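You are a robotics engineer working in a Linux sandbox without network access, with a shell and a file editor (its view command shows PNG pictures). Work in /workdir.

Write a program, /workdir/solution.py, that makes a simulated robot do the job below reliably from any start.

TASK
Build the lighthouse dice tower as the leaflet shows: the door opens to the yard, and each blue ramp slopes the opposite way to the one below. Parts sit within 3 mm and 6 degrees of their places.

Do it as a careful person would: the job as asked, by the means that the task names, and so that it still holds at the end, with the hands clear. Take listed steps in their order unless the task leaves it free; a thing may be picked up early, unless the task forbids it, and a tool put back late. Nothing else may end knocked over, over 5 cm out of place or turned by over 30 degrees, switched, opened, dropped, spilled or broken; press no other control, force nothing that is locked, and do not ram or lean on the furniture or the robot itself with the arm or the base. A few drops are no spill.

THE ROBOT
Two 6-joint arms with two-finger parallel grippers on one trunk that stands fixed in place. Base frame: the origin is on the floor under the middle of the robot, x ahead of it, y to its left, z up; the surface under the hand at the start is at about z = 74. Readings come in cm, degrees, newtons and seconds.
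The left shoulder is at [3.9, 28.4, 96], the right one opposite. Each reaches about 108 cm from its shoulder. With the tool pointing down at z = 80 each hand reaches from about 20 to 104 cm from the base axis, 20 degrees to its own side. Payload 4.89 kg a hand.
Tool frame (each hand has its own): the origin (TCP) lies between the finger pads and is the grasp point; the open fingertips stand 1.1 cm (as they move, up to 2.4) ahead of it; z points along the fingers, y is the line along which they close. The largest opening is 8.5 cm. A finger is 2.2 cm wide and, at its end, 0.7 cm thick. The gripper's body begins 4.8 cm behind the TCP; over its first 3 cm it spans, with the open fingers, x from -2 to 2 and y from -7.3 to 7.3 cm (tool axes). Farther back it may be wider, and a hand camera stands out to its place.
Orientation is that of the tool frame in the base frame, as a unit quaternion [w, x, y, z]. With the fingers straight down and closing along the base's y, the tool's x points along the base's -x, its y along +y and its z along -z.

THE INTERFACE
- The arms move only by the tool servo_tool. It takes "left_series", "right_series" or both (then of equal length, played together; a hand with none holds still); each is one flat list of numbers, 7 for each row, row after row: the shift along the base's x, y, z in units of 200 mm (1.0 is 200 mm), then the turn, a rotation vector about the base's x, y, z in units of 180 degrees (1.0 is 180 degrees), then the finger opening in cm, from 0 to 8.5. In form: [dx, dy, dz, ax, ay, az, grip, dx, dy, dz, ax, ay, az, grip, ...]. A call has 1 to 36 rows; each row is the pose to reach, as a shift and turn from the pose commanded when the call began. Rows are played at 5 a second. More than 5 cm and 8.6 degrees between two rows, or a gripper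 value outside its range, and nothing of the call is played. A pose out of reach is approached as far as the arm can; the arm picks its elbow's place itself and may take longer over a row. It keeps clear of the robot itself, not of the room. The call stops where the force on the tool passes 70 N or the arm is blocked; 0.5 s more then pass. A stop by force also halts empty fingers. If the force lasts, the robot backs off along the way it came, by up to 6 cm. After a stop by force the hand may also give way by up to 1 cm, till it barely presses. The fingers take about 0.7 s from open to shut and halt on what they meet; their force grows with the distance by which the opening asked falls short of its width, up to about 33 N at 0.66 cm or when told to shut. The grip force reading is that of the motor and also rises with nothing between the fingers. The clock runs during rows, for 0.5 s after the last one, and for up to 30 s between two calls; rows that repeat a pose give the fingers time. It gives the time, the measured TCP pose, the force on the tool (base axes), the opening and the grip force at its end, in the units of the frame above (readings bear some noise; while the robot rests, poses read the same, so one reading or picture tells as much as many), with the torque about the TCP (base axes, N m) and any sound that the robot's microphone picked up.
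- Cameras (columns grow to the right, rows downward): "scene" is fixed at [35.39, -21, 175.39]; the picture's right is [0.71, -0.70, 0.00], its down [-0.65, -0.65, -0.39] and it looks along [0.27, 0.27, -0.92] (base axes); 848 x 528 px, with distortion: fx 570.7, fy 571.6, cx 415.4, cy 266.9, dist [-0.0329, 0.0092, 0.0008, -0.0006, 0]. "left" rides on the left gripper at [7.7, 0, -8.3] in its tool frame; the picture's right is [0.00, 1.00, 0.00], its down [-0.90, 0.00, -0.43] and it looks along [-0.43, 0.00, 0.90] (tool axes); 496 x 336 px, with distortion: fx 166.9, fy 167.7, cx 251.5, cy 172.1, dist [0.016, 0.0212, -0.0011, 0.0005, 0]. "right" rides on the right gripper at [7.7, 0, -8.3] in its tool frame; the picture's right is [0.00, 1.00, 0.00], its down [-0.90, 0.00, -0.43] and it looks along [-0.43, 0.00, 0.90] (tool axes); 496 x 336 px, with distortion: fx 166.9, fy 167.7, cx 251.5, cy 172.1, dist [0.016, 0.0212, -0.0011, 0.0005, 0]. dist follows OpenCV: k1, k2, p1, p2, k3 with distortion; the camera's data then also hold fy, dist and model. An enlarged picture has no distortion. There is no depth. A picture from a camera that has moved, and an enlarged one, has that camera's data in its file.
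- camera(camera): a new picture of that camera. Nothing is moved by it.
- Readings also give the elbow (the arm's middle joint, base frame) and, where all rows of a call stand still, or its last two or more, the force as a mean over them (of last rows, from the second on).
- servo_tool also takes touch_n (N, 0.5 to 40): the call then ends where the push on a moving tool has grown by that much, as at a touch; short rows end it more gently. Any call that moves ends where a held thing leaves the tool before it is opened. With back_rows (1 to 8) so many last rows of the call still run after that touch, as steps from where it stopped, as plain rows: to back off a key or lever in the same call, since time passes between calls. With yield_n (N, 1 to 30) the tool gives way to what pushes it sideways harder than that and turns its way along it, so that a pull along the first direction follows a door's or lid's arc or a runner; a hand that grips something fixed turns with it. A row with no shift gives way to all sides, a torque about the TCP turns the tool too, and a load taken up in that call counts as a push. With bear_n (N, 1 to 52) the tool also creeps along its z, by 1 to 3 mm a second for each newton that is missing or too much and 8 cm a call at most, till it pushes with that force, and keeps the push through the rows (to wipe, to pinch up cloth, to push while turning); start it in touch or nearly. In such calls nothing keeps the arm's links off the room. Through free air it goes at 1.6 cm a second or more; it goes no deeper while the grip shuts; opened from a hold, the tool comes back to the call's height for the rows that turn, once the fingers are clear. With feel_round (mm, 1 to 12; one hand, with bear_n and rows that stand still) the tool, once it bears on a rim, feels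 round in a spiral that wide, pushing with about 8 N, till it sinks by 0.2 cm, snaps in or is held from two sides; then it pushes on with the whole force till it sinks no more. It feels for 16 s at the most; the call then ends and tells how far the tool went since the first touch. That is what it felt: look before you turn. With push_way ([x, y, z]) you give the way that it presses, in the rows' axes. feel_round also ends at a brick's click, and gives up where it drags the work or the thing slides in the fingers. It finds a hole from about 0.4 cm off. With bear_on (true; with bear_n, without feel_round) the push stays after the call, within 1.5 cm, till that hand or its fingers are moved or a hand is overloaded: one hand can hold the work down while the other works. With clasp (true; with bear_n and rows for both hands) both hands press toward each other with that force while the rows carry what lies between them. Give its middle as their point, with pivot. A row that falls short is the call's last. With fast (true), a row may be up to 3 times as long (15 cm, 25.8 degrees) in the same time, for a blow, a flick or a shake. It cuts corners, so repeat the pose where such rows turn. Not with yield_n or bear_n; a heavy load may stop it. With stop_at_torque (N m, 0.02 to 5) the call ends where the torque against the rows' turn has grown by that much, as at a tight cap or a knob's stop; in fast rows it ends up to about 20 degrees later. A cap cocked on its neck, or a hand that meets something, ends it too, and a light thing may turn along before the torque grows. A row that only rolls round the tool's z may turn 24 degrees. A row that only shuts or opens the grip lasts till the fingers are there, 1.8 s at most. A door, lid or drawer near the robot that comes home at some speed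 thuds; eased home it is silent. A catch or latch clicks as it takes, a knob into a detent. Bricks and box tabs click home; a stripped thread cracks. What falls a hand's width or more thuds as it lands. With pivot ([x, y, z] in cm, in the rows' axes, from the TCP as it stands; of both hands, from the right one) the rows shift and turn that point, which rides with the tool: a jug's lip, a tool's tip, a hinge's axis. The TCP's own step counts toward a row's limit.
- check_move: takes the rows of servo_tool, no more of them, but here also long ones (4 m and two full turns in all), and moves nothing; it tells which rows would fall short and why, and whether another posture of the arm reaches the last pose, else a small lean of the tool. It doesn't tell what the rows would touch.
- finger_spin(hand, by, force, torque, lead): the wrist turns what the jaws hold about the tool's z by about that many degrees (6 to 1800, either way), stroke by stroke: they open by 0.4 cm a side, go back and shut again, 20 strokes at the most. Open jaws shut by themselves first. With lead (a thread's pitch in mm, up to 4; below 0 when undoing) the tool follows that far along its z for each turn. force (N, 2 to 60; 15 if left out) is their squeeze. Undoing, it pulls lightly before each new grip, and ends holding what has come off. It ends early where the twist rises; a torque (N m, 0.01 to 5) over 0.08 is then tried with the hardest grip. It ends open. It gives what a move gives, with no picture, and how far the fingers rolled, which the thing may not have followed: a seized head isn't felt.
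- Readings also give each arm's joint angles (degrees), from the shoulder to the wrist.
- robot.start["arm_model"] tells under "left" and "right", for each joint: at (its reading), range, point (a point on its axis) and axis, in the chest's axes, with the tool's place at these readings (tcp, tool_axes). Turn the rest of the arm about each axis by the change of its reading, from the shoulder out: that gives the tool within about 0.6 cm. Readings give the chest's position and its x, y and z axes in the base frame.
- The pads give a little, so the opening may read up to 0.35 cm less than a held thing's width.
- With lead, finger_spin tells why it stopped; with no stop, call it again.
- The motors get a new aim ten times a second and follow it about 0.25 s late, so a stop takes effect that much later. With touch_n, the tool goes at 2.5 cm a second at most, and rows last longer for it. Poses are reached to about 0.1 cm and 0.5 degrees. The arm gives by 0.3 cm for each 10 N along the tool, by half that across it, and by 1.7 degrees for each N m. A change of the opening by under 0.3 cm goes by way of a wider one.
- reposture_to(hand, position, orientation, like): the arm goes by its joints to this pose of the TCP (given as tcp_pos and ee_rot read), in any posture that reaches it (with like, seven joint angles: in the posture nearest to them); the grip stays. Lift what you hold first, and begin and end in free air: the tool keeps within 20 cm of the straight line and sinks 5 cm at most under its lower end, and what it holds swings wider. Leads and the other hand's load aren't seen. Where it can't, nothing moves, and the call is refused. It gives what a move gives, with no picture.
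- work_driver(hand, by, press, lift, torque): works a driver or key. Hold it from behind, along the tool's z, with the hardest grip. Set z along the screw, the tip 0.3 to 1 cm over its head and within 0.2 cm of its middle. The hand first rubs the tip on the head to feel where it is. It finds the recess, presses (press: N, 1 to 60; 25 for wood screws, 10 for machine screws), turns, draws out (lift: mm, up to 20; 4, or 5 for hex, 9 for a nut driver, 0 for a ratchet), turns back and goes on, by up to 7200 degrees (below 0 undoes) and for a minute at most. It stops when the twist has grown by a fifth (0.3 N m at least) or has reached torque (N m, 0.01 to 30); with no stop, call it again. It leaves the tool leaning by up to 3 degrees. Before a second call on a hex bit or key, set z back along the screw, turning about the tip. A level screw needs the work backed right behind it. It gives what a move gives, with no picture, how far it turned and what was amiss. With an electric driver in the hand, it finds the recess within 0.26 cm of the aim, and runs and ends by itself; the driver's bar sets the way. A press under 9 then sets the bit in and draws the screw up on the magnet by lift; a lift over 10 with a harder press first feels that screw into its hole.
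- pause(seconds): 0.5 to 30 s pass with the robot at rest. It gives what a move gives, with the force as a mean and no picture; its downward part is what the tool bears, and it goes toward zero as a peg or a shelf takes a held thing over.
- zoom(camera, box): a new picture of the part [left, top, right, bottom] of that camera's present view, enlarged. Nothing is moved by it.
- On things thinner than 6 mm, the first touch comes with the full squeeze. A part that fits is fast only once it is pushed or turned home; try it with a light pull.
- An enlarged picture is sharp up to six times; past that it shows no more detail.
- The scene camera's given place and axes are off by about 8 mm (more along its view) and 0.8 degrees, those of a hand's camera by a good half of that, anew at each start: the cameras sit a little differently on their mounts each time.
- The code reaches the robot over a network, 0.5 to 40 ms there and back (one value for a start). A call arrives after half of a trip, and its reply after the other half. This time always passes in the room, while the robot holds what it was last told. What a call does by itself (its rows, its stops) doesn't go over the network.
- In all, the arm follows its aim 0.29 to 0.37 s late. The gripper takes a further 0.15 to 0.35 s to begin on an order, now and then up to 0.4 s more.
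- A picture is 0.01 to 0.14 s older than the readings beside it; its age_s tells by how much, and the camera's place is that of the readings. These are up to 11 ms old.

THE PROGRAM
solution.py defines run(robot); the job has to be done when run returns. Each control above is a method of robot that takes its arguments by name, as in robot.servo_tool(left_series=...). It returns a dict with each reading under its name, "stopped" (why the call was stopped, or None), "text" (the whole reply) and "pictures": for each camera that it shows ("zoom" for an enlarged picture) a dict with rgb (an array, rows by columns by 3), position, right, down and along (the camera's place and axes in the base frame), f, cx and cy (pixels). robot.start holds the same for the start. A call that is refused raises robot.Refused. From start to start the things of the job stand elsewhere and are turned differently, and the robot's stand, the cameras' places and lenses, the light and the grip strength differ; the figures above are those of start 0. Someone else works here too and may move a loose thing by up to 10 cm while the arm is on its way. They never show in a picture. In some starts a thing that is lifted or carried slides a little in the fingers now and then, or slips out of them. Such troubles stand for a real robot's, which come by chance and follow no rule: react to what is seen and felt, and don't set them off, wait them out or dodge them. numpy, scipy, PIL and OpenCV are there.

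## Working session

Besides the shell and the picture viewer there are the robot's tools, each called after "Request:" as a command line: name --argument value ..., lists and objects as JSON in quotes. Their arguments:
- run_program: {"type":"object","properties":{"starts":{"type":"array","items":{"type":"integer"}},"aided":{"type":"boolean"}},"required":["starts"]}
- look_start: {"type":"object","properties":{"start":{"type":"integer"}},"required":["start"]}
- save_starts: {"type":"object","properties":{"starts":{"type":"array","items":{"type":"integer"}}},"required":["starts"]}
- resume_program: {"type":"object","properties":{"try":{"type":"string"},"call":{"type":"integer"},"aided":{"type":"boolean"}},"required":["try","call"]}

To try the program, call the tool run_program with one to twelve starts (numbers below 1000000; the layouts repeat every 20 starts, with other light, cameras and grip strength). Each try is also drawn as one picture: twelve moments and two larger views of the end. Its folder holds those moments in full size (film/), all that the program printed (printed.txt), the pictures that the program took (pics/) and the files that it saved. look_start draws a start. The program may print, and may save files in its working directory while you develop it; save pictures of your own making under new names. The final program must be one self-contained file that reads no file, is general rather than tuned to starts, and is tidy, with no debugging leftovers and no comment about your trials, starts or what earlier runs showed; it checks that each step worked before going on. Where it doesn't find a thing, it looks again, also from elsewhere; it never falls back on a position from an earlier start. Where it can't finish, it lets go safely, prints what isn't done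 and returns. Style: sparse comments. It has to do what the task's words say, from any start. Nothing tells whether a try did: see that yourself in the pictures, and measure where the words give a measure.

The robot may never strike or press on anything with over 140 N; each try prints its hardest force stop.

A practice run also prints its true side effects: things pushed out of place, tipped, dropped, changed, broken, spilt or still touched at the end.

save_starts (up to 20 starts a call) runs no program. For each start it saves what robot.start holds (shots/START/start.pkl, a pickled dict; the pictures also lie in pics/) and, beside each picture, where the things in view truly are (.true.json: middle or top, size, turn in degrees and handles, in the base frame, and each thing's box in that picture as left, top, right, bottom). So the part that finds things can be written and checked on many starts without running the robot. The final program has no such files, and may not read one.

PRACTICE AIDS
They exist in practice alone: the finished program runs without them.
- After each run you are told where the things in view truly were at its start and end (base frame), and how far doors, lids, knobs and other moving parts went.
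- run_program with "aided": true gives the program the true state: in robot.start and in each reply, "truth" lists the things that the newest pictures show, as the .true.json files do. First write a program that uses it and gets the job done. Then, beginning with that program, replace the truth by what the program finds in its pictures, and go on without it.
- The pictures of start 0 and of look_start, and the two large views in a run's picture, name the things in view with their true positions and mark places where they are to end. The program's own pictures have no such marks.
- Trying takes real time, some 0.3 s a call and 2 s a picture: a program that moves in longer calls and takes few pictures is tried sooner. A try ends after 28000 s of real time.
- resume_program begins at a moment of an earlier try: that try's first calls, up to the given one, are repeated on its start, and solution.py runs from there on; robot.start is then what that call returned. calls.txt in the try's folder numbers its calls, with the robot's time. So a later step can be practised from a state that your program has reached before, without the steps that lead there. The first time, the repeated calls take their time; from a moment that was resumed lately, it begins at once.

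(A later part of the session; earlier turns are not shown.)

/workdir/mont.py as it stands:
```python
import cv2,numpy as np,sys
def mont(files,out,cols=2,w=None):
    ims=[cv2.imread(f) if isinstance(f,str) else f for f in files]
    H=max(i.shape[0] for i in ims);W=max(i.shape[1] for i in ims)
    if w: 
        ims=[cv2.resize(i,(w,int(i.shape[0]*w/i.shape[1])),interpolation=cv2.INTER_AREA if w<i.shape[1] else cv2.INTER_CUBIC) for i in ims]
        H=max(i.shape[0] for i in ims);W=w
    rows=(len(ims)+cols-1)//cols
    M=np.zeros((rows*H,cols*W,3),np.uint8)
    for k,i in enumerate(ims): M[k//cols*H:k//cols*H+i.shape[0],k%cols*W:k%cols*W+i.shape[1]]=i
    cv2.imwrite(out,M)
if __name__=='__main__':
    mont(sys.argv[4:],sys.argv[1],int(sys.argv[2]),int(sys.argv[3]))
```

```bash
cd /workdir && sed -n 1,420p src/d_task.py
```

```text
# ---------------------------------------------------------------- planning

def grasp(shape, face, lean):
    """The tool's pose in the frame of the part that it holds."""
    drop = abs(np.cos(np.radians(lean))) + 1.1 * abs(np.sin(np.radians(lean)))
    if shape in (DECK, GALLERY):
        height = (.3 + drop if abs(lean) <= 90 else 1.8 - drop) + .2 * (shape is GALLERY)
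    else:
        height = 4.7 if shape is LAMP else shape.high[2] - 1.6
    return backed(rigid(UP * height, (0, 0, face)) @ spin(y=lean) @ FLIP, tip_ahead(WIDTH[shape]) - 1)


def open_for(shape):
    return WIDTH[shape] + 1.8


def headroom(top):
    """How high over its seat a part is carried to pass over the top of the tower."""
    return top.high[2] - RISE[top] + 1.6


def common_hold(first, second):
    """The cheapest (cost, arm, face, lean) that suits a part in both of two places, or None."""
    both = [(first[key][0] + second[key][0], key[0], first[key][1], key[1]) for key in first if key in second]
    return min(both, key=lambda hold: hold[0], default=None)


class Room:
    """What is known of the table, and how the arms can move over it."""

    def __init__(self, robot):
        self.robot = robot
        self.arms = [Arm(robot, hand) for hand in HANDS]
        self.table = 74.
        self.tower, self.loose, self.fixtures, self.tubs = [], [], [], []
        self.overviews, self.failed = [], []

    def other(self, arm):
        return self.arms[arm is self.arms[0]]

    def arm_for(self, point):
        return self.arms[int(point[1] < 0)]

    def clearance(self, arm, tool, opening, skip=(), seed=None):
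        """Joint angles for a tool pose, and the least gap between the arm with its load and anything else."""
        joints = arm.solve(tool, seed)
        if joints is None:
            return None, -9
        hand, links = hand_balls(tool, opening), arm.link_balls(joints)
        balls = np.vstack([hand, links])
        floor = balls[:, 2] - balls[:, 3] - self.table - 1.5 * (balls[:, 3] > 1)
        own = norm(hand[:, None, :3] - links[:5, :3], axis=2) - hand[:, 3:] - links[:5, 3]
        if floor.min() < 0 or own.min() < 0:
            return joints, -9
        if arm.load and arm.load not in skip:
            shape = arm.load.shape
            hull = apply(tool @ arm.load.pose, list(product(*zip(shape.low, shape.middle, shape.high))))
            balls = np.vstack([balls, np.c_[hull, np.zeros(len(hull))]])
        things = self.tower + self.loose + self.fixtures
        return joints, min((t.gap(balls) for t in things if t not in skip), default=9)

    def strain(self, arm, tool, shape, skip=(), steepest=62):
        """What it costs to take or leave a part with the tool at this pose; infinite where it can't be done."""
        slant, skip = tilt(tool @ FLIP), (*skip, arm.load)
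        if slant > steepest or abs(tool[2, 1]) > .45:
            return np.inf
        joints, least = self.clearance(arm, tool, WIDTH[shape], skip)
        for pose in (tool, backed(tool, 3), backed(tool, 6), backed(tool, 9), shifted(tool, UP * 4),
                     shifted(tool, UP * 8)):
            if least < .1:
                return np.inf
            least = min(least, self.clearance(arm, pose, open_for(shape), skip, joints)[1])
        if least < .1:
            return np.inf
        failures = sum(distance(tool, bad) < 2 and abs(tool[:3, 1] @ bad[:3, 1]) > .9 for bad in self.failed)
        awkward = (slant / 15) ** 1.5 + (joints[5] / 140) ** 2 + max(0, 50 - joints[2]) / 12
        hand = np.vstack([hand_balls(backed(tool, length), open_for(shape)) for length in (0, 3, 6)])
        brushing = sum(8 * max(0, 1 - tub.gap(hand)) for tub in self.tubs)
        return awkward + 3 * max(0, 1.5 - least) + 12 * failures + brushing

    def holds(self, shape, pose, skip=(), steepest=62):
        """The best (cost, face) for each arm, lean and set of like faces."""
        found, period = {}, 360 // len(shape.alike)
        for arm, face, lean in product(self.arms, range(0, 360, min(period, 90)), range(-165, 181, 15)):
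            cost = self.strain(arm, pose @ grasp(shape, face, lean), shape, skip, steepest) + (lean / 45) ** 2
            if cost < found.get((arm, lean, face % period), (np.inf,))[0]:
                found[arm, lean, face % period] = cost, face
        return found

    def free_spots(self, near):
        """Places of bare table, well away from all things and from each other, the handiest first."""
        spots = grid(34, 84, -34, 34, 2, self.table)
        bare = np.zeros(len(spots))
        for view in self.overviews:
            size = int(10 * view.scale * view.shrink) | 1
            wood = cv2.erode(blur(view.colour(WOOD), 2), np.ones((size, size), np.uint8), borderValue=0)
            bare = np.maximum(bare, view.value_at(wood, spots))
        things = self.tower + self.loose + self.fixtures + self.tubs
        gaps = np.array([min(t.gap(np.array([[*s, 0]])) for t in things) for s in spots + UP])
        cost = norm(spots[:, :2] - (46, 0), axis=1) + .3 * norm(spots - near, axis=1) - 2 * gaps.clip(0, 10)
        cost += 100 * (bare < .3) + 200 * (gaps < 6)
        chosen = []
        for spot in spots[np.argsort(cost)]:
            if len(chosen) < 3 and all(norm(spot - other) > 9 for other in chosen):
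                chosen.append(spot)
        return chosen

    def plan(self, part, seat):
        """(cost, arm, face, lean, stopover): the hold on a part, and where to set it down first, if at all."""
        shape = part.shape
        here, there = self.holds(shape, part.pose, [part]), self.holds(shape, seat, [part], 47)
        if common_hold(here, there):
            return (*common_hold(here, there), None)
        sides = on_its_side(shape, 70 if shape is DECK else 90)  # a deck left leaning tips over the right way up
        for spot in self.free_spots(part.centre) if here and there else []:
            onward = [there]
            for rests in ([spin(z=a) for a in range(0, 360 // len(shape.alike), 45)],
                          [spin(z=a) @ rest for rest in sides for a in range(0, 360, 45)]):
                stops = [(pose, self.holds(shape, pose, [part])) for pose in (shape.resting(r, spot) for r in rests)]
                stops = [(pose, holds, min((h[0] for h in (common_hold(holds, o) for o in onward) if h), default=None))
                         for pose, holds in stops]
                stops = [stop for stop in stops if stop[2] is not None]
                ways = [(hold[0] + rest + 20, *hold[1:], pose) for pose, holds, rest in stops
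                        for hold in [common_hold(here, holds)] if hold]
                if ways:
                    return min(ways, key=lambda way: way[0])
                onward += [stop[1] for stop in stops]
        return None

    def detours(self, arm, start, end):
        top, way = max(start[2], end[2]), (start - end)[:2]
        if not arm.load:
            yield []
        elif end[2] > start[2] + 2 and norm(way) > 13:
            near = end[:2] + way * 12 / norm(way)
            yield [((*near, start[2]), 1), ((*near, end[2]), 1)]
        for pull, rise in product((0, .15, .3), (0, 4, 9, 15, 22)):
            if top + rise < 118:
                a, b = (p[:2] + pull * ((20, 42 * arm.side) - p[:2]) for p in (start, end))
                yield [((*a, top + rise), pull), ((*b, top + rise), 1 - pull)]

    def route(self, arm, goal, opening):
        """A clear run of poses from where the arm is to the goal, or None."""
        start, (target, room) = arm.pose, self.clearance(arm, goal, opening)
        if room < .05:
            return None
        twist = (target - arm.joints)[[0, 5]] @ arm.axes[[0, 5], 2]
        leaving = self.clearance(arm, start, opening, seed=arm.joints)[1]
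        for stations in self.detours(arm, start[:3, 3], goal[:3, 3]):
            joints = arm.joints
            for pose in sweep(start, goal, 2, stations, twist):
                joints, gap = self.clearance(arm, pose, opening, seed=joints)
                needed = min(1.3, leaving - .1 + .2 * distance(pose, start), room - .1 + .2 * distance(pose, goal))
                if joints is None or gap < needed:
                    break
            else:
                return sweep(start, goal, 3.5 if arm.load else 4.5, stations, twist)
        return None

    def go(self, arm, goals, opening=None):
        """Takes the arm to the first of the goals to which there is a way."""
        for goal in goals:
            poses = self.route(arm, goal, arm.reading('opening') if opening is None else opening)
            if poses:
                return arm.play(poses, opening)
        raise Trouble(f'no clear way for the {arm.hand} arm')

    def park(self, arm):
        rest = placed(FLIP, (44, 50 * arm.side, self.table + 36))
        if distance(arm.pose, rest) > 1:
            self.go(arm, [rest])

    def visit(self, arm, goals, opening=None):
        self.park(self.other(arm))
        self.go(arm, goals, opening)


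# ---------------------------------------------------------------- the job

GOOD, SURE, PLAUSIBLE = .65, .52, .38
DOORWAY = .11
NUDGES = [[(0, 0), (0, 0)],
          [(0, 0), (.08, 0), (-.08, 0), (0, .08), (0, -.08)],
          [(0, 0), (.1, .1), (-.1, -.1), (.1, -.1), (-.1, .1)],
          [(0, 0), (.18, 0), (-.18, 0), (0, .18), (0, -.18)],
          [(0, 0), (.06, .06), (-.06, -.06), (.06, -.06), (-.06, .06)]]


class Lookout(Room):
    """Finds the things and keeps track of them."""

    def __init__(self, robot):
        super().__init__(robot)
        self.ghosts, self.surveys, self.calibrated = [], 0, False

    @property
    def steps_left(self):
        return STEPS[max(len(self.tower), 1) - 1:]

    @property
    def missing(self):
        needed = Counter(shape for shape, _ in self.steps_left)
        return needed - Counter(part.shape for part in self.loose)

    def seat(self):
        """Where the next part belongs: on the tower's top as last seen, turned as the leaflet shows."""
        top, wanted = self.tower[-1], bearing(self.tower[0].pose[:, 0]) + self.steps_left[0][1]
        turn = 90 * round(wrap(wanted - bearing(top.pose[:, 0])) / 90)
        return levelled(top.pose) @ rigid(UP * RISE[top.shape], (0, 0, turn))

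    def survey(self):
        """Near and wide pictures of the whole table from above, from other places each time."""
        along, across = ((0, 23), (-6, 11), (5, 34), (-3, 0))[self.surveys % 4]
        self.surveys += 1
        near, wide = [], []
        for arm in self.arms:
            for x, ahead in ((42, 44), (58, 66), (74, 88)):
                y = across * arm.side
                self.visit(arm, [placed(FLIP, (x + along - back, y, self.table + 38)) for back in (0, 5, 10, 20)], 8.5)
                near.append(arm.look((ahead + along, y, self.table + 1), (62, 42), self.tower[1:]))
                if x > 50:
                    wide.append(arm.look((66, y + 15 * arm.side, self.table), (90, 60), self.tower[1:]))
        self.overviews += near
        return near, wide

    def find_yard(self, views):
        positions = grid(34, 100, -44, 44, 1.2, self.table)
        felt = np.max([v.value_at(blur(v.colour(FELT), 5 * v.scale * v.shrink), positions) for v in views], 0)
        pose, rating = search_large(YARD, views, positions[felt > .04], [spin(z=a) for a in range(0, 360, 12)])
        if rating < .28:
            raise Trouble('the dice yard is not in sight')
        return levelled(pose)

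    def find_leaflet(self, views):
        facing = [spin(z=a) @ LEAFLET_LEAN for a in range(-36, 37, 6)]
        pose, rating = search_large(LEAFLET, views, grid(60, 110, -40, 40, 1.5, self.table), facing)
        if rating > .25:
            self.fixtures = [Thing(LEAFLET, pose)]

    def find_tubs(self, views):
        facing = [spin(z=a) for a in range(0, 180, 10)]
        found = [search_large(TUB, views, grid(40, 100, 20, 75, 1.5, self.table) * (1, side, 1), facing)
                 for side in (1, -1)]
        self.tubs = [Thing(TUB, pose) for pose, rating in found if rating > .3]

    def calibrate(self, overviews):
        """Finds how the hand cameras sit, from pictures of the yard from several sides."""
        yard, close = self.tower[0], []
        for arm in self.arms[::-1]:
            views = []
            for yaw, lean, roll, off, length in ((0, 0, 0, 12, 34), (0, 30, 0, 22, 26), (0, 0, 25 * arm.side, 24, 27),
                                                 (80, 0, 0, 20, 28), (-80, 0, 0, 20, 28)):
                self.visit(arm, [arm.aimed(yard.centre, length + more, yaw * part, lean + tip, roll, off)
                                 for part, tip, more in product((1, .6), (0, 15), (0, 6))])
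                views.append(arm.look(yard.centre, 25))
            pose = fit(YARD, jitter(YARD, yard.pose, views[:1], (.7, .7, .7, 0, 0, 2)), views[:1], spread=STANDING)
            for count in (2, 3, 5):
                pose = fit(YARD, pose, views[:count], (1, 1, .7, .5, .4, .3, .2), STANDING, [arm.mount])
            close += views
        pose = fit(YARD, pose, close + overviews, (.5, .4, .3, .3, .2, .2, .15, .1, .1, .07), STANDING,
                   [arm.mount for arm in self.arms])
        if sorted(likeness(YARD, pose, view) for view in close)[2] < SURE:
            for arm in self.arms:
                arm.mount[:] = np.eye(4)
            raise Trouble('the pictures of the yard do not agree')
        yard.pose, self.table, self.calibrated = levelled(pose), pose[2, 3], True

    def credit(self, thing, score):
        """A candidate's score, cut where something else is known to be or nothing was found before."""
        yard, ball = self.tower[0], np.array([[*thing.centre, 0]])
        if (any(norm(thing.centre - part.centre) < 3.5 for part in self.loose)
                or any(fixture.gap(ball) < 1 for fixture in self.fixtures)
                or norm((thing.centre - yard.pose[:3, 3])[:2]) < 4):
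            return 0
        if thing.shape is DECK and yard.gap(np.array([[*thing.centre[:2], self.table + 1, 0]])) < 0:
            score *= .8
        return score * .85 ** sum(g.shape is thing.shape and norm(g.centre - thing.centre) < 3 for g in self.ghosts)

    def take_stock(self, views, positions, tumbled, least=PLAUSIBLE):
        """Adds those of the missing parts that the pictures show."""
        found = [(Thing(shape, grounded(shape, pose, view, self.table)), score * colour_share(shape, pose, view) ** .2)
                 for view, shape in product(views, self.missing)
                 for pose, score in search(shape, view, positions + UP * .45, 5 if shape is DECK else 4, tumbled)]
        for thing, score in sorted(found, key=lambda pair: -self.credit(*pair)):
            if self.missing[thing.shape] and self.credit(thing, score) > least:
                self.loose.append(thing)

    def whole_table(self):
        return grid(24, 108, -56, 56, .6, self.table)

    def get_bearings(self):
        for arm in self.arms:
            arm.glide(placed(arm.pose, (*arm.pose[:2, 3], max(arm.pose[2, 3], self.table + 34))), 4.5)
        near, wide = self.survey()
        self.tower = [Thing(YARD, self.find_yard(near))]
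        self.find_leaflet(near)
        self.calibrate(near)
        self.find_leaflet(near)
        self.find_tubs(wide)
        for tumbled in (False, True):
            self.take_stock(near, self.whole_table(), tumbled)

    def look_around(self, point):
        """Looks for missing parts within a hand's span of the point."""
        arm = self.arm_for(point)
        way = bearing(point - arm.pivots[0])
        self.visit(arm, [arm.aimed(point, length, way + yaw, lean, off=16)
                         for length, lean, yaw in product((34, 42), (0, 15, 30), (0, 60, -60))], 8.5)
        positions = grid(point[0] - 16, point[0] + 16, point[1] - 16, point[1] + 16, .6, self.table)
        self.take_stock([arm.look(point, 38, self.tower[1:])], positions, True, SURE)

    def seek_anew(self, part):
        self.loose.remove(part)
        self.look_around(part.centre)
        self.ghosts.append(part)

    def inspect(self, arm, part):
        """A close look at a loose part. Tells whether it is still about where it was."""
        shape, (x, y, _) = part.shape, part.centre
        view = arm.look(part.centre, 11)
        found = [polish(shape, part.pose, view, 14)]
        if found[0][1] < GOOD or tilt(found[0][0]) > 8:
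            nearby = grid(x - 2, x + 2, y - 2, y + 2, .4, self.table + .45)
            found += [(pose, score - .1 * (part.seen_from_side and pose[:3, 2] @ part.pose[:3, 2] < 0))
                      for pose, score in search(shape, view, nearby, 1, True, 8)]
        pose, score = best_of(found)
        if score < SURE:
            self.seek_anew(part)
            return False
        pose = shape.nearest_alike(pose, part.pose)
        part.seen_from_side &= norm(turn_between(pose, part.pose)) < 30
        part.pose = pose
        return True

    def side_view(self, arm, part, ways):
        """A slanting picture of a part, taken along one of these bearings past the other things."""
        others = [thing for thing in self.loose + self.tower[1:] if thing is not part]
        points = apply(part.pose, part.shape.points[::8])

        def hidden(tool):
            eye = (tool @ arm.camera)[:3, 3]
            clear = [in_sight(apply(inv(t.pose), points), apply(inv(t.pose), eye), t.shape.faces) for t in others]
            return round(4 * (1 - np.all(clear, axis=0).mean()))

        self.visit(arm, sorted((arm.aimed(part.centre, length, way + yaw, off=off) for length, off, yaw, way in
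                                product((20, 26, 33), (42, 32), (0, 20, -20), ways)), key=hidden), 8.5)
        return arm.look(part.centre, 11, others)

    def find_door(self, arm, part):
        """Looks at the walls of the standing door storey in turn, and sets its pose by the one with the door."""
        upended, guesses = UPENDED[part.shape], []
        standing = part.pose if tilt(part.pose) < 90 else part.pose @ upended
        for pose in (standing @ spin(z=quarter) for quarter in (0, 180, 90, 270)):
            try:
                view = self.side_view(arm, part, [bearing(-pose[:3, 0])])
            except Trouble:
                guesses.append((pose, DOORWAY / 2))
                continue
            pose, score = best_of(track(part.shape, pose, view, 4))
            if score < PLAUSIBLE:
                return False
            guesses += [(guess, doorway(guess, view)) for guess in (pose, pose @ upended)]
            if best_of(guesses)[1] > DOORWAY:
                break
        part.pose = best_of(guesses)[0]
        return True

    def find_way_up(self, arm, part):
        """Looks at a deck or the gallery from the side, and sets its pose by which way up it lies."""
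        ways = [bearing(part.pose[:3, 1]) + a for a in QUARTERS[::2 if part.shape is DECK else 1]]
        view = self.side_view(arm, part, sorted(ways, key=lambda way: abs(wrap(way))))
        starts = part.pose, part.pose @ UPENDED[part.shape]
        pose, score = best_of(pair for start in starts for pair in track(part.shape, start, view, 8))
        if score > SURE:
            part.pose = pose
        return score > SURE

    def look_from_side(self, arm, part):
        """Settles what a view from above leaves open. Tells whether the part is still there."""
        if part.shape not in UPENDED or part.seen_from_side or abs(part.pose[2, 2]) < .8:
            return True
        part.seen_from_side = (self.find_door if part.shape is DOOR_STOREY else self.find_way_up)(arm, part)
        return part.seen_from_side

    def look_in_hand(self, arm, hops=2):
        """Measures how the load sits between the fingers. Tells whether it has stayed as it was."""
        shape, tool = arm.load.shape, arm.pose
        view, expected = arm.look(apply(tool, arm.load.centre), 10, with_load=False), tool @ arm.load.pose

        def clamped(pose):
            local = inv(tool) @ pose
            askew = abs(local[1, 2]) if shape is LAMP else norm(np.sort(abs(local[1, :3]))[:2])
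            return askew < .1 and abs(shape.centre(local)[1]) < .5

        found = [pair for pair in track(shape, expected, view, hops) if clamped(pair[0])]
        for turn, (x, z) in product((0, 15, -15, 35, -35), ((0, .8), (0, -.8), (.8, 0), (-.8, 0), (0, 2))):
            if best_of(found)[1] < GOOD:
                pose, score = polish(shape, tool @ rigid((x, 0, z), (0, turn, 0)) @ arm.load.pose, view)
                found.append((pose, (score - .03) * clamped(pose)))
        pose, score = best_of(found)
        if score < SURE:
            raise Trouble(f'the {shape.name} cannot be made out in the hand')
        pose = shape.nearest_alike(pose, expected)
        arm.load.pose = inv(tool) @ pose
        return distance(pose, expected) < .4 and norm(turn_between(pose, expected)) < 3.5

    def sight_tower(self, arm, tool):
        """Measures the tower's top from beside the pose of the tool that is to set the load on."""
        top = self.tower[-1]
        points, back = apply(top.pose, top.shape.points), np.cross(tool[:3, 1], UP)
        points = points[norm(points - self.seat()[:3, 3], axis=1) < 4.5]
        ranked = []
        for rise, far, side in product((0, 3, 7), (4, 6, 8, 10, -4), (0, 7, -7)):
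            pose = shifted(tool, UP * (headroom(top.shape) + rise) + back * far + tool[:3, 1] * side)
            camera = pose @ arm.camera
            local = apply(inv(camera), points)
            seen = (abs(local[:, :2]) < local[:, 2:] * (1.1, .85)).all(1)
            for faces, at in arm.blockers(pose):
```

```bash
cd /workdir && sed -n '421,$p' src/d_task.py
```

```text
                seen &= in_sight(apply(inv(at), points), apply(inv(at), camera[:3, 3]), faces)
            ranked.append((pose, seen.mean() - .012 * distance(pose, tool)))
        self.visit(arm, [pose for pose, _ in sorted(ranked, key=lambda pair: -pair[1])])
        view = arm.look(self.seat()[:3, 3], 13 if top.shape is YARD else 10, self.tower[-2:-1])
        starts = [top.pose @ rigid((x, y, 0)) for x, y in product((-.3, 0, .3), repeat=2)]
        starts.append(jitter(top.shape, top.pose, [view], (.4, .4, .05, 0, 0, 2)))
        fits = [fit(top.shape, start, [view], REACHES[1:], SLIDING) for start in starts]
        pose, score = best_of((pose, likeness(top.shape, pose, view) - .1 * distance(pose, top.pose)) for pose in fits)
        if score < SURE or abs(pose[2, 3] - top.pose[2, 3]) > .3:
            raise Trouble('the top of the tower is not where it was')
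        top.pose = levelled(pose)

    def check_top(self, arm, thorough=False):
        """Tells whether the top part is there at all. If it is missing or askew, it no longer counts as built."""
        top = self.tower[-1]
        pose, score = best_of(track(top.shape, top.pose, arm.look(top.centre, 11, self.tower[-2:-1]), 8))
        there = score > SURE and pose[2, 3] > top.pose[2, 3] - .6
        if there:
            top.pose = pose
            if top.shape is DOOR_STOREY or thorough:
                self.look_from_side(arm, top)
        self.tower.pop()
        seat = self.seat()
        pose = top.shape.nearest_alike(top.pose, seat)
        if there and (abs(pose - seat)[:3, 3] < (.4, .4, .24)).all() and norm(turn_between(pose, seat)) < 4:
            self.tower.append(Thing(top.shape, placed(levelled(pose), (*pose[:2, 3], seat[2, 3]))))
        elif there:
            self.loose.append(top)
        return there

    def recount(self, most, least):
        """Looks for the top of a tower of this many parts, then of fewer. Tells whether it found one."""
        arm, axis, known = self.arm_for(self.tower[0].centre), self.tower[0].pose[:2, 3], len(self.tower)
        self.loose = [part for part in self.loose if norm(part.centre[:2] - axis) > 4]
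        while self.steps_left and len(self.tower) <= most:
            self.tower.append(Thing(self.steps_left[0][0], self.seat()))
        while len(self.tower) > max(least, 1):
            self.visit(arm, [arm.aimed(self.tower[-1].centre, length, yaw)
                             for length, yaw in product((19, 24, 30), (0, 40, -40))], 8.5)
            if self.check_top(arm, len(self.tower) > known):
                return True
        return False

    def refind_yard(self):
        views = self.survey()[0]
        pose = self.find_yard(views)
        arm, views = self.arm_for(pose[:3, 3]), []
        for yaw in (50, -50):
            self.visit(arm, [arm.aimed(YARD.centre(pose), length, yaw, off=20) for length in (48, 52)])
            views.append(arm.look(YARD.centre(pose), 25))
        pose = jitter(YARD, placed(pose, (*pose[:2, 3], self.table)), views, (.5, .5, 0, 0, 0, 2))
        self.tower = [Thing(YARD, levelled(fit(YARD, pose, views, spread=(3, 3, .01, .01, .01, 20))))]


class Builder(Lookout):
    def __init__(self, robot):
        super().__init__(robot)
        self.highest, self.lost_at = 0, None

    def choose(self, parts):
        """The one of these like parts to take next, with its plan."""
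        plans = []
        for part in sorted(parts, key=lambda p: distance(p.pose, self.seat())):
            if part.shape is LAMP and tilt(part.pose) > 8:
                part.pose = part.pose @ spin(z=bearing(part.pose[2]))
            plan = self.plan(part, self.seat())
            if plan:
                plans.append((plan[0] + distance(part.pose, self.seat()) / 4, part, *plan[1:]))
            if plan and plan[0] < 10:
                break
        if not plans:
            self.seek_anew(parts[0])
            raise Trouble(f'no way to take the {parts[0].shape.name}')
        return min(plans, key=lambda plan: plan[0])[1:]

    def pick(self, arm, part, hold):
        """Takes the part and lifts it. Tells whether it was where the plan had it."""
        shape, planned = part.shape, part.pose @ hold
        self.visit(arm, [backed(planned, 9)], open_for(shape))
        if not self.inspect(arm, part):
            return False
        tool = part.pose @ hold
        if (distance(tool, planned) > 1.5 or norm(turn_between(tool, planned)) > 12
                or self.strain(arm, tool, shape, [part]) == np.inf):
            return False
        arm.glide(backed(tool, 6))
        if not arm.glide(backed(tool, .6), .5, touch=4) or not arm.glide(tool, .2, touch=4):
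            if distance(arm.pose, tool) > .5:
                self.failed.append(tool)
                arm.glide(backed(arm.pose, 6))
                raise Trouble(f'the fingers met something on the way to the {shape.name}')
        arm.set_grip(0)
        if abs(arm.reading('opening') - WIDTH[shape]) > .4:
            self.failed.append(tool)
            arm.set_grip(max(open_for(shape), arm.reading('opening') + 1))
            arm.glide(backed(arm.pose, 7))
            raise Trouble(f'the fingers did not close on the {shape.name}')
        self.loose.remove(part)
        arm.load = Thing(shape, inv(arm.pose) @ part.pose)
        arm.load.pose[1, 3] -= arm.load.centre[1]
        arm.glide(shifted(arm.pose, UP * 7.5), 1.5)
        self.look_in_hand(arm, 8)
        return True

    def let_go(self, arm):
        thing = Thing(arm.load.shape, arm.pose @ arm.load.pose)
        arm.load = None
        arm.set_grip(open_for(thing.shape))
        arm.glide(backed(arm.pose, 7), 1.5)
        return thing

    def set_down(self, arm, choices):
        """Sets the load on the table at one of the poses of the first choice that has any within reach."""
        shape = arm.load.shape
        for rests in choices:
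            tools = [rest @ alike @ inv(arm.load.pose) for rest in rests for alike in shape.alike]
            costs = [self.strain(arm, shifted(tool, UP * .4), shape, steepest=70) for tool in tools]
            if min(costs) < np.inf:
                break
        self.visit(arm, [shifted(tools[k], UP * 5) for k in np.argsort(costs) if costs[k] < np.inf])
        above = arm.pose
        if arm.glide(shifted(above, -UP * 4), .5, touch=3):
            arm.glide(shifted(above, -UP * 6.2), .15, touch=3)
        self.loose.append(self.let_go(arm))

    def setting(self, arm, height=0., nudge=(0, 0)):
        """The tool pose that has the load this high over its seat."""
        return shifted(self.seat() @ inv(arm.load.pose), (*nudge, height))

    def choose_way_round(self, arm):
        shape = arm.load.shape
        poses = [arm.load.pose @ alike for alike in shape.alike]
        costs = [self.strain(arm, self.seat() @ inv(pose), shape, steepest=55) for pose in poses]
        if min(costs) == np.inf:
            raise Trouble(f'the {shape.name} cannot be set on as it is held')
        arm.load.pose = poses[np.argmin(costs)]

    def insert(self, arm):
        """Sets the load onto the tower, feeling whether it goes all the way down."""
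        above = headroom(self.tower[-1].shape)
        for nudges in NUDGES:
            self.choose_way_round(arm)
            self.sight_tower(arm, self.setting(arm))
            if not self.look_in_hand(arm):
                continue
            arm.glide(self.setting(arm, above))
            if not arm.glide(self.setting(arm, LIP + .5), .4, touch=3):
                arm.glide(shifted(arm.pose, UP * .8))
            for nudge in nudges:
                if not self.look_in_hand(arm):
                    break
                ready = self.setting(arm, LIP + .3, nudge)
                if arm.pose[2, 3] < ready[2, 3] - .1:
                    arm.glide(placed(arm.pose, (*arm.pose[:2, 3], ready[2, 3])))
                arm.settle(ready)
                arm.glide(shifted(arm.pose, -UP * (LIP + .7)), .12, touch=2.5)
                if arm.pose[2, 3] - self.setting(arm)[2, 3] < .25:
                    return
                arm.glide(shifted(arm.pose, UP * .5), .25)
            arm.glide(shifted(arm.pose, UP * max(1, self.setting(arm, above)[2, 3] - arm.pose[2, 3])), 1)
        raise Trouble(f'the {arm.load.shape.name} does not go on')

    def centre_on_yard(self, arm):
        """Takes up the play of the joint toward the yard's axis, so that the tower does not drift off it."""
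        off = (self.tower[0].pose - arm.pose @ arm.load.pose)[:3, 3] * (1, 1, 0)
        if len(self.tower) > 1 and norm(off) > .06:
            arm.glide(shifted(arm.pose, off.clip(-.12, .12)))

    def advance(self):
        """Brings the next part onto the tower, or one move nearer to it."""
        shape = self.steps_left[0][0]
        parts = [part for part in self.loose if part.shape is shape]
        if not parts:
            raise Trouble(f'the {shape.name} is not in sight')
        for part in parts:
            if not self.look_from_side(self.arm_for(part.centre), part):
                return self.seek_anew(part)
        part, arm, face, lean, stopover = self.choose(parts)
        if not self.pick(arm, part, grasp(shape, face, lean)):
            return
        if stopover is not None:
            return self.set_down(arm, [[stopover]])
        self.highest = max(self.highest, len(self.tower))
        self.insert(arm)
        self.centre_on_yard(arm)
        self.tower.append(self.let_go(arm))
        if not self.check_top(arm):
            raise Trouble(f'the {shape.name} is not on the tower')

    def review(self):
        """After a mishap: finds what stands of the tower, and the parts that are missing."""
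        built = len(self.tower) - 1
        if not self.recount(self.highest, built):
            self.refind_yard()
            self.recount(self.highest, 1)
        if self.missing and self.lost_at is not None:
            self.look_around(self.lost_at)
        self.lost_at = None
        if self.missing:
            self.take_stock(self.survey()[0], self.whole_table(), True)

    def free_hands(self):
        for arm in self.arms:
            if arm.load and arm.reading('opening') < WIDTH[arm.load.shape] - .8:
                self.lost_at, arm.load = np.r_[arm.pose[:2, 3], self.table + 2], None
                arm.set_grip(open_for(DECK))
            if arm.load:
                shape, spots = arm.load.shape, self.free_spots(arm.pose[:3, 3])
                as_held = [spin(z=a) @ FLIP @ arm.load.pose for a in range(0, 360, 15)]
                self.set_down(arm, [[shape.resting(turn, spot) for spot in spots for turn in turns[::3]]
                                    for turns in postures(shape, True) + [as_held]])

    def work(self):
        fault, troubles, in_doubt = None, 0, False
        for _ in range(90):
            if not self.steps_left and not in_doubt or troubles > 14:
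                break
            try:
                self.free_hands()
                if not self.calibrated:
                    self.get_bearings()
                elif in_doubt:
                    self.review()
                else:
                    self.advance()
                in_doubt = False
            except (Trouble, self.robot.Refused) as trouble:
                fault, troubles, in_doubt = trouble, troubles + 1, True
        for step in (self.free_hands, *(partial(self.park, arm) for arm in self.arms)):
            with suppress(Trouble, self.robot.Refused):
                step()
        if self.steps_left or in_doubt:
            print(f'Not done: {fault}. Still to be set on:', ', '.join(shape.name for shape, _ in self.steps_left))


def run(robot):
    Builder(robot).work()
```

View /workdir/start0/pics/000_scene.png

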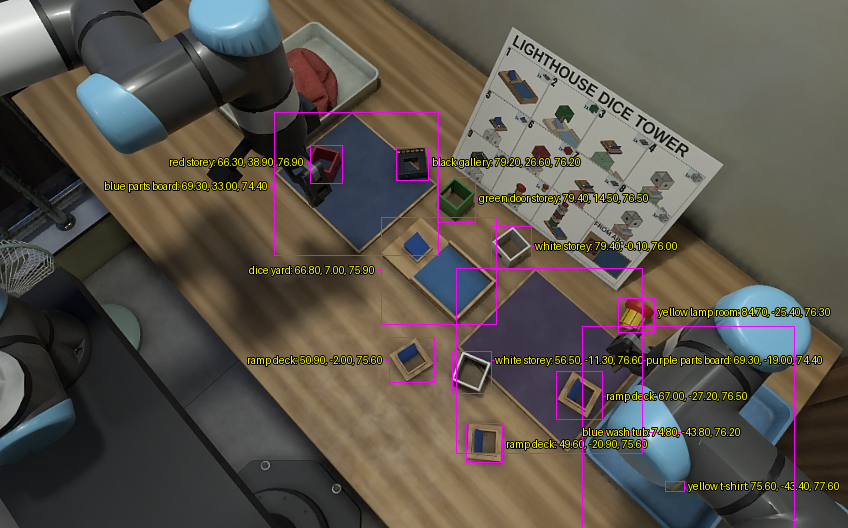

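```bash
cd /workdir && ls; ls runs 2>/dev/null | tail -20; cat sm.py; cat lg.sh; cat dev/ed.py; cat dev/lib.py; cat dev/t8.py; ls dev
```

```text
__pycache__
base.py
dev
lg.sh
mk.sh
mont.py
pics
runs
shots
sm.py
solution.py
src
start0
survey.py
014_start113
014_start115
014_start116
014_start118
014_start120
014_start121
014_start122
014_start123
014_start125
014_start134
014_start139
014_start157
015_start201
015_start202
015_start203
015_start205
015_start208
015_start210
015_start213
015_start219
import sys,glob,re,collections
for run in sorted(glob.glob(f'/workdir/runs/{sys.argv[1]}_start*')):
    L=open(run+'/log.txt').read().split('\n'); n=0; tries=[]; low=[]
    for l in L:
        if 'CHOSE' in l: n=0
        if 'settled' in l: n+=1
        if 'INSERTED' in l: tries.append(n)
        m=re.search(r'\] +(\w+) .*like ([\d.]+)',l)
        if m and float(m[2])<.6 and 'False' not in l: low.append(f"{m[1]}@{l[1:5].split()[0]}:{m[2]}")
    print('==',run.split('start')[1],L[-2][:20],'tries',tries,'low',*low[:8])
    ev=[re.sub(' +',' ',l)[:125] for l in L if re.search('INJECT|wayup|TROUBLE|SOUND|STOPPED|SET DOWN|around|SLID|Traceback|Error|inspect False',l)]
    for l in ev[:int(sys.argv[2]) if len(sys.argv)>2 else 8]: print('    ',l)
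#!/bin/sh
# lg.sh run start [from-call] [to-call]
awk -v a=${3:-0} -v b=${4:-9999} '{n=substr($0,2,4)+0} n>=a&&n<=b' /workdir/runs/$1_start$2/log.txt | grep -v 'settled' | sed -e 's/  */ /g' | cut -c1-160
g,b,c,d,z=('/workdir/src/'+n for n in ('a_geom.py','b_see.py','c_arm.py','d_task.py','z_debug.py'))
def sub(f,a,b):
    s=open(f).read(); assert s.count(a)==1,(f,a,s.count(a)); open(f,'w').write(s.replace(a,b))
def between(f,a,b,new):
    s=open(f).read(); i=s.index(a); j=s.index(b,i) if b else len(s); open(f,'w').write(s[:i]+new+s[j:])
import sys,glob,pickle,time,os
import numpy as np,cv2
sys.path.insert(0,'/workdir')
from mont import mont
src=''.join(open(f).read() for f in sorted(glob.glob('/workdir/src/[a-y]_*.py')))
exec(compile(src,'sol','exec'),globals())
KIND={'green door storey':DOOR_STOREY,'white storey':WHITE_STOREY,'red storey':RED_STOREY,'ramp deck':DECK,'black gallery':GALLERY,'yellow lamp room':LAMP,'dice yard':YARD}
def draw(view,items,k=1.5,gain=1.5):
    im=cv2.resize(np.clip((view.image[...,::-1]/255)**.75*255*1.1,0,255).astype(np.uint8),None,fx=k,fy=k,interpolation=cv2.INTER_CUBIC)
    for sh,p,txt in items:
        eye=apply(inv(p),view.pose[:3,3]); W=apply(p,sh.points); ok=sh.edges_seen(eye)&view.open_to(W)
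        for u in view.project(W[ok]): cv2.circle(im,tuple(np.round(((u+.5)*k-.5)*8).astype(int)),6,(0,255,255),-1,cv2.LINE_AA,3)
        u=view.project(sh.centre(p))*k
        cv2.putText(im,txt,(int(u[0])-30,int(u[1])),0,.45,(255,0,255),1,cv2.LINE_AA)
    return im
def data(s): return pickle.load(open(f'/workdir/runs/009_start{s}/data.pkl','rb'))
STARTS=[100,102,103,109,110,111,114,119,124,137]
import json
from PIL import Image
def picture(path):
    p=json.load(open(path[:-4]+'.json')); p['rgb']=np.array(Image.open(path).convert('RGB')); return p
def parts_of(shape,pose,view):
    _,_,o,w=match_edges(shape,pose,view,.1)
    e=(w*np.exp(-(o/max(1,.06*view.scale))**2)).sum()/(15+len(w))
    spots=apply(pose,shape.spots); seen=view.open_to(spots)&in_sight(shape.spots,apply(inv(pose),view.pose[:3,3]),shape.faces)
    return round(float(e),2),{int(k):round(float(view.value_at(view.colour(k),spots[seen&(shape.colours==k)]).mean()),2) for k in np.unique(shape.colours[seen])}
def views_of(run): 
    for n,tag,name,p,pic,depth,mount,bl,*gn in pickle.load(open(f'{run}/views.pkl','rb')):
        yield n,tag,[s for s in KIND.values() if s.name==name][0],p,View(pic,depth,mount,bl,*gn)
# planner coverage with true poses
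from lib import *
import json
class Fake:
    Refused=RuntimeError
    def __init__(s,n): s.start=pickle.load(open(f'/workdir/shots/{n}/start.pkl','rb'))
def truth(n):
    out={}
    for f in glob.glob(f'/workdir/shots/{n}/pics/*.true.json'):
        d=json.load(open(f)); d=d if isinstance(d,list) else d.get('things',d)
        for o in d:
            if 'centre' in o: out[o['name'],tuple(o['centre'])]=o
    return list(out.values())
if __name__=='__main__':
  for n in range(20):
    t=truth(n); print(n,[(o['name'][:5],o['tilt']) for o in t if o['name'] in KIND and o['tilt']],sum(o['name'] in KIND for o in t))
close.pkl
col.py
dims.py
ed.py
gather.py
lib.py
m100.pkl
m102.pkl
m103.pkl
m109.pkl
m110.pkl
m111.pkl
m114.pkl
m119.pkl
m124.pkl
m137.pkl
o1.txt
o2.txt
prof
show.py
stair.py
t1.py
t10.py
t11.py
t12.py
t13.py
t14.py
t15.py
t16.py
t17.py
t2.py
t3.py
t4.py
t5.py
t6.py
t7.py
t8.py
t9.py
```

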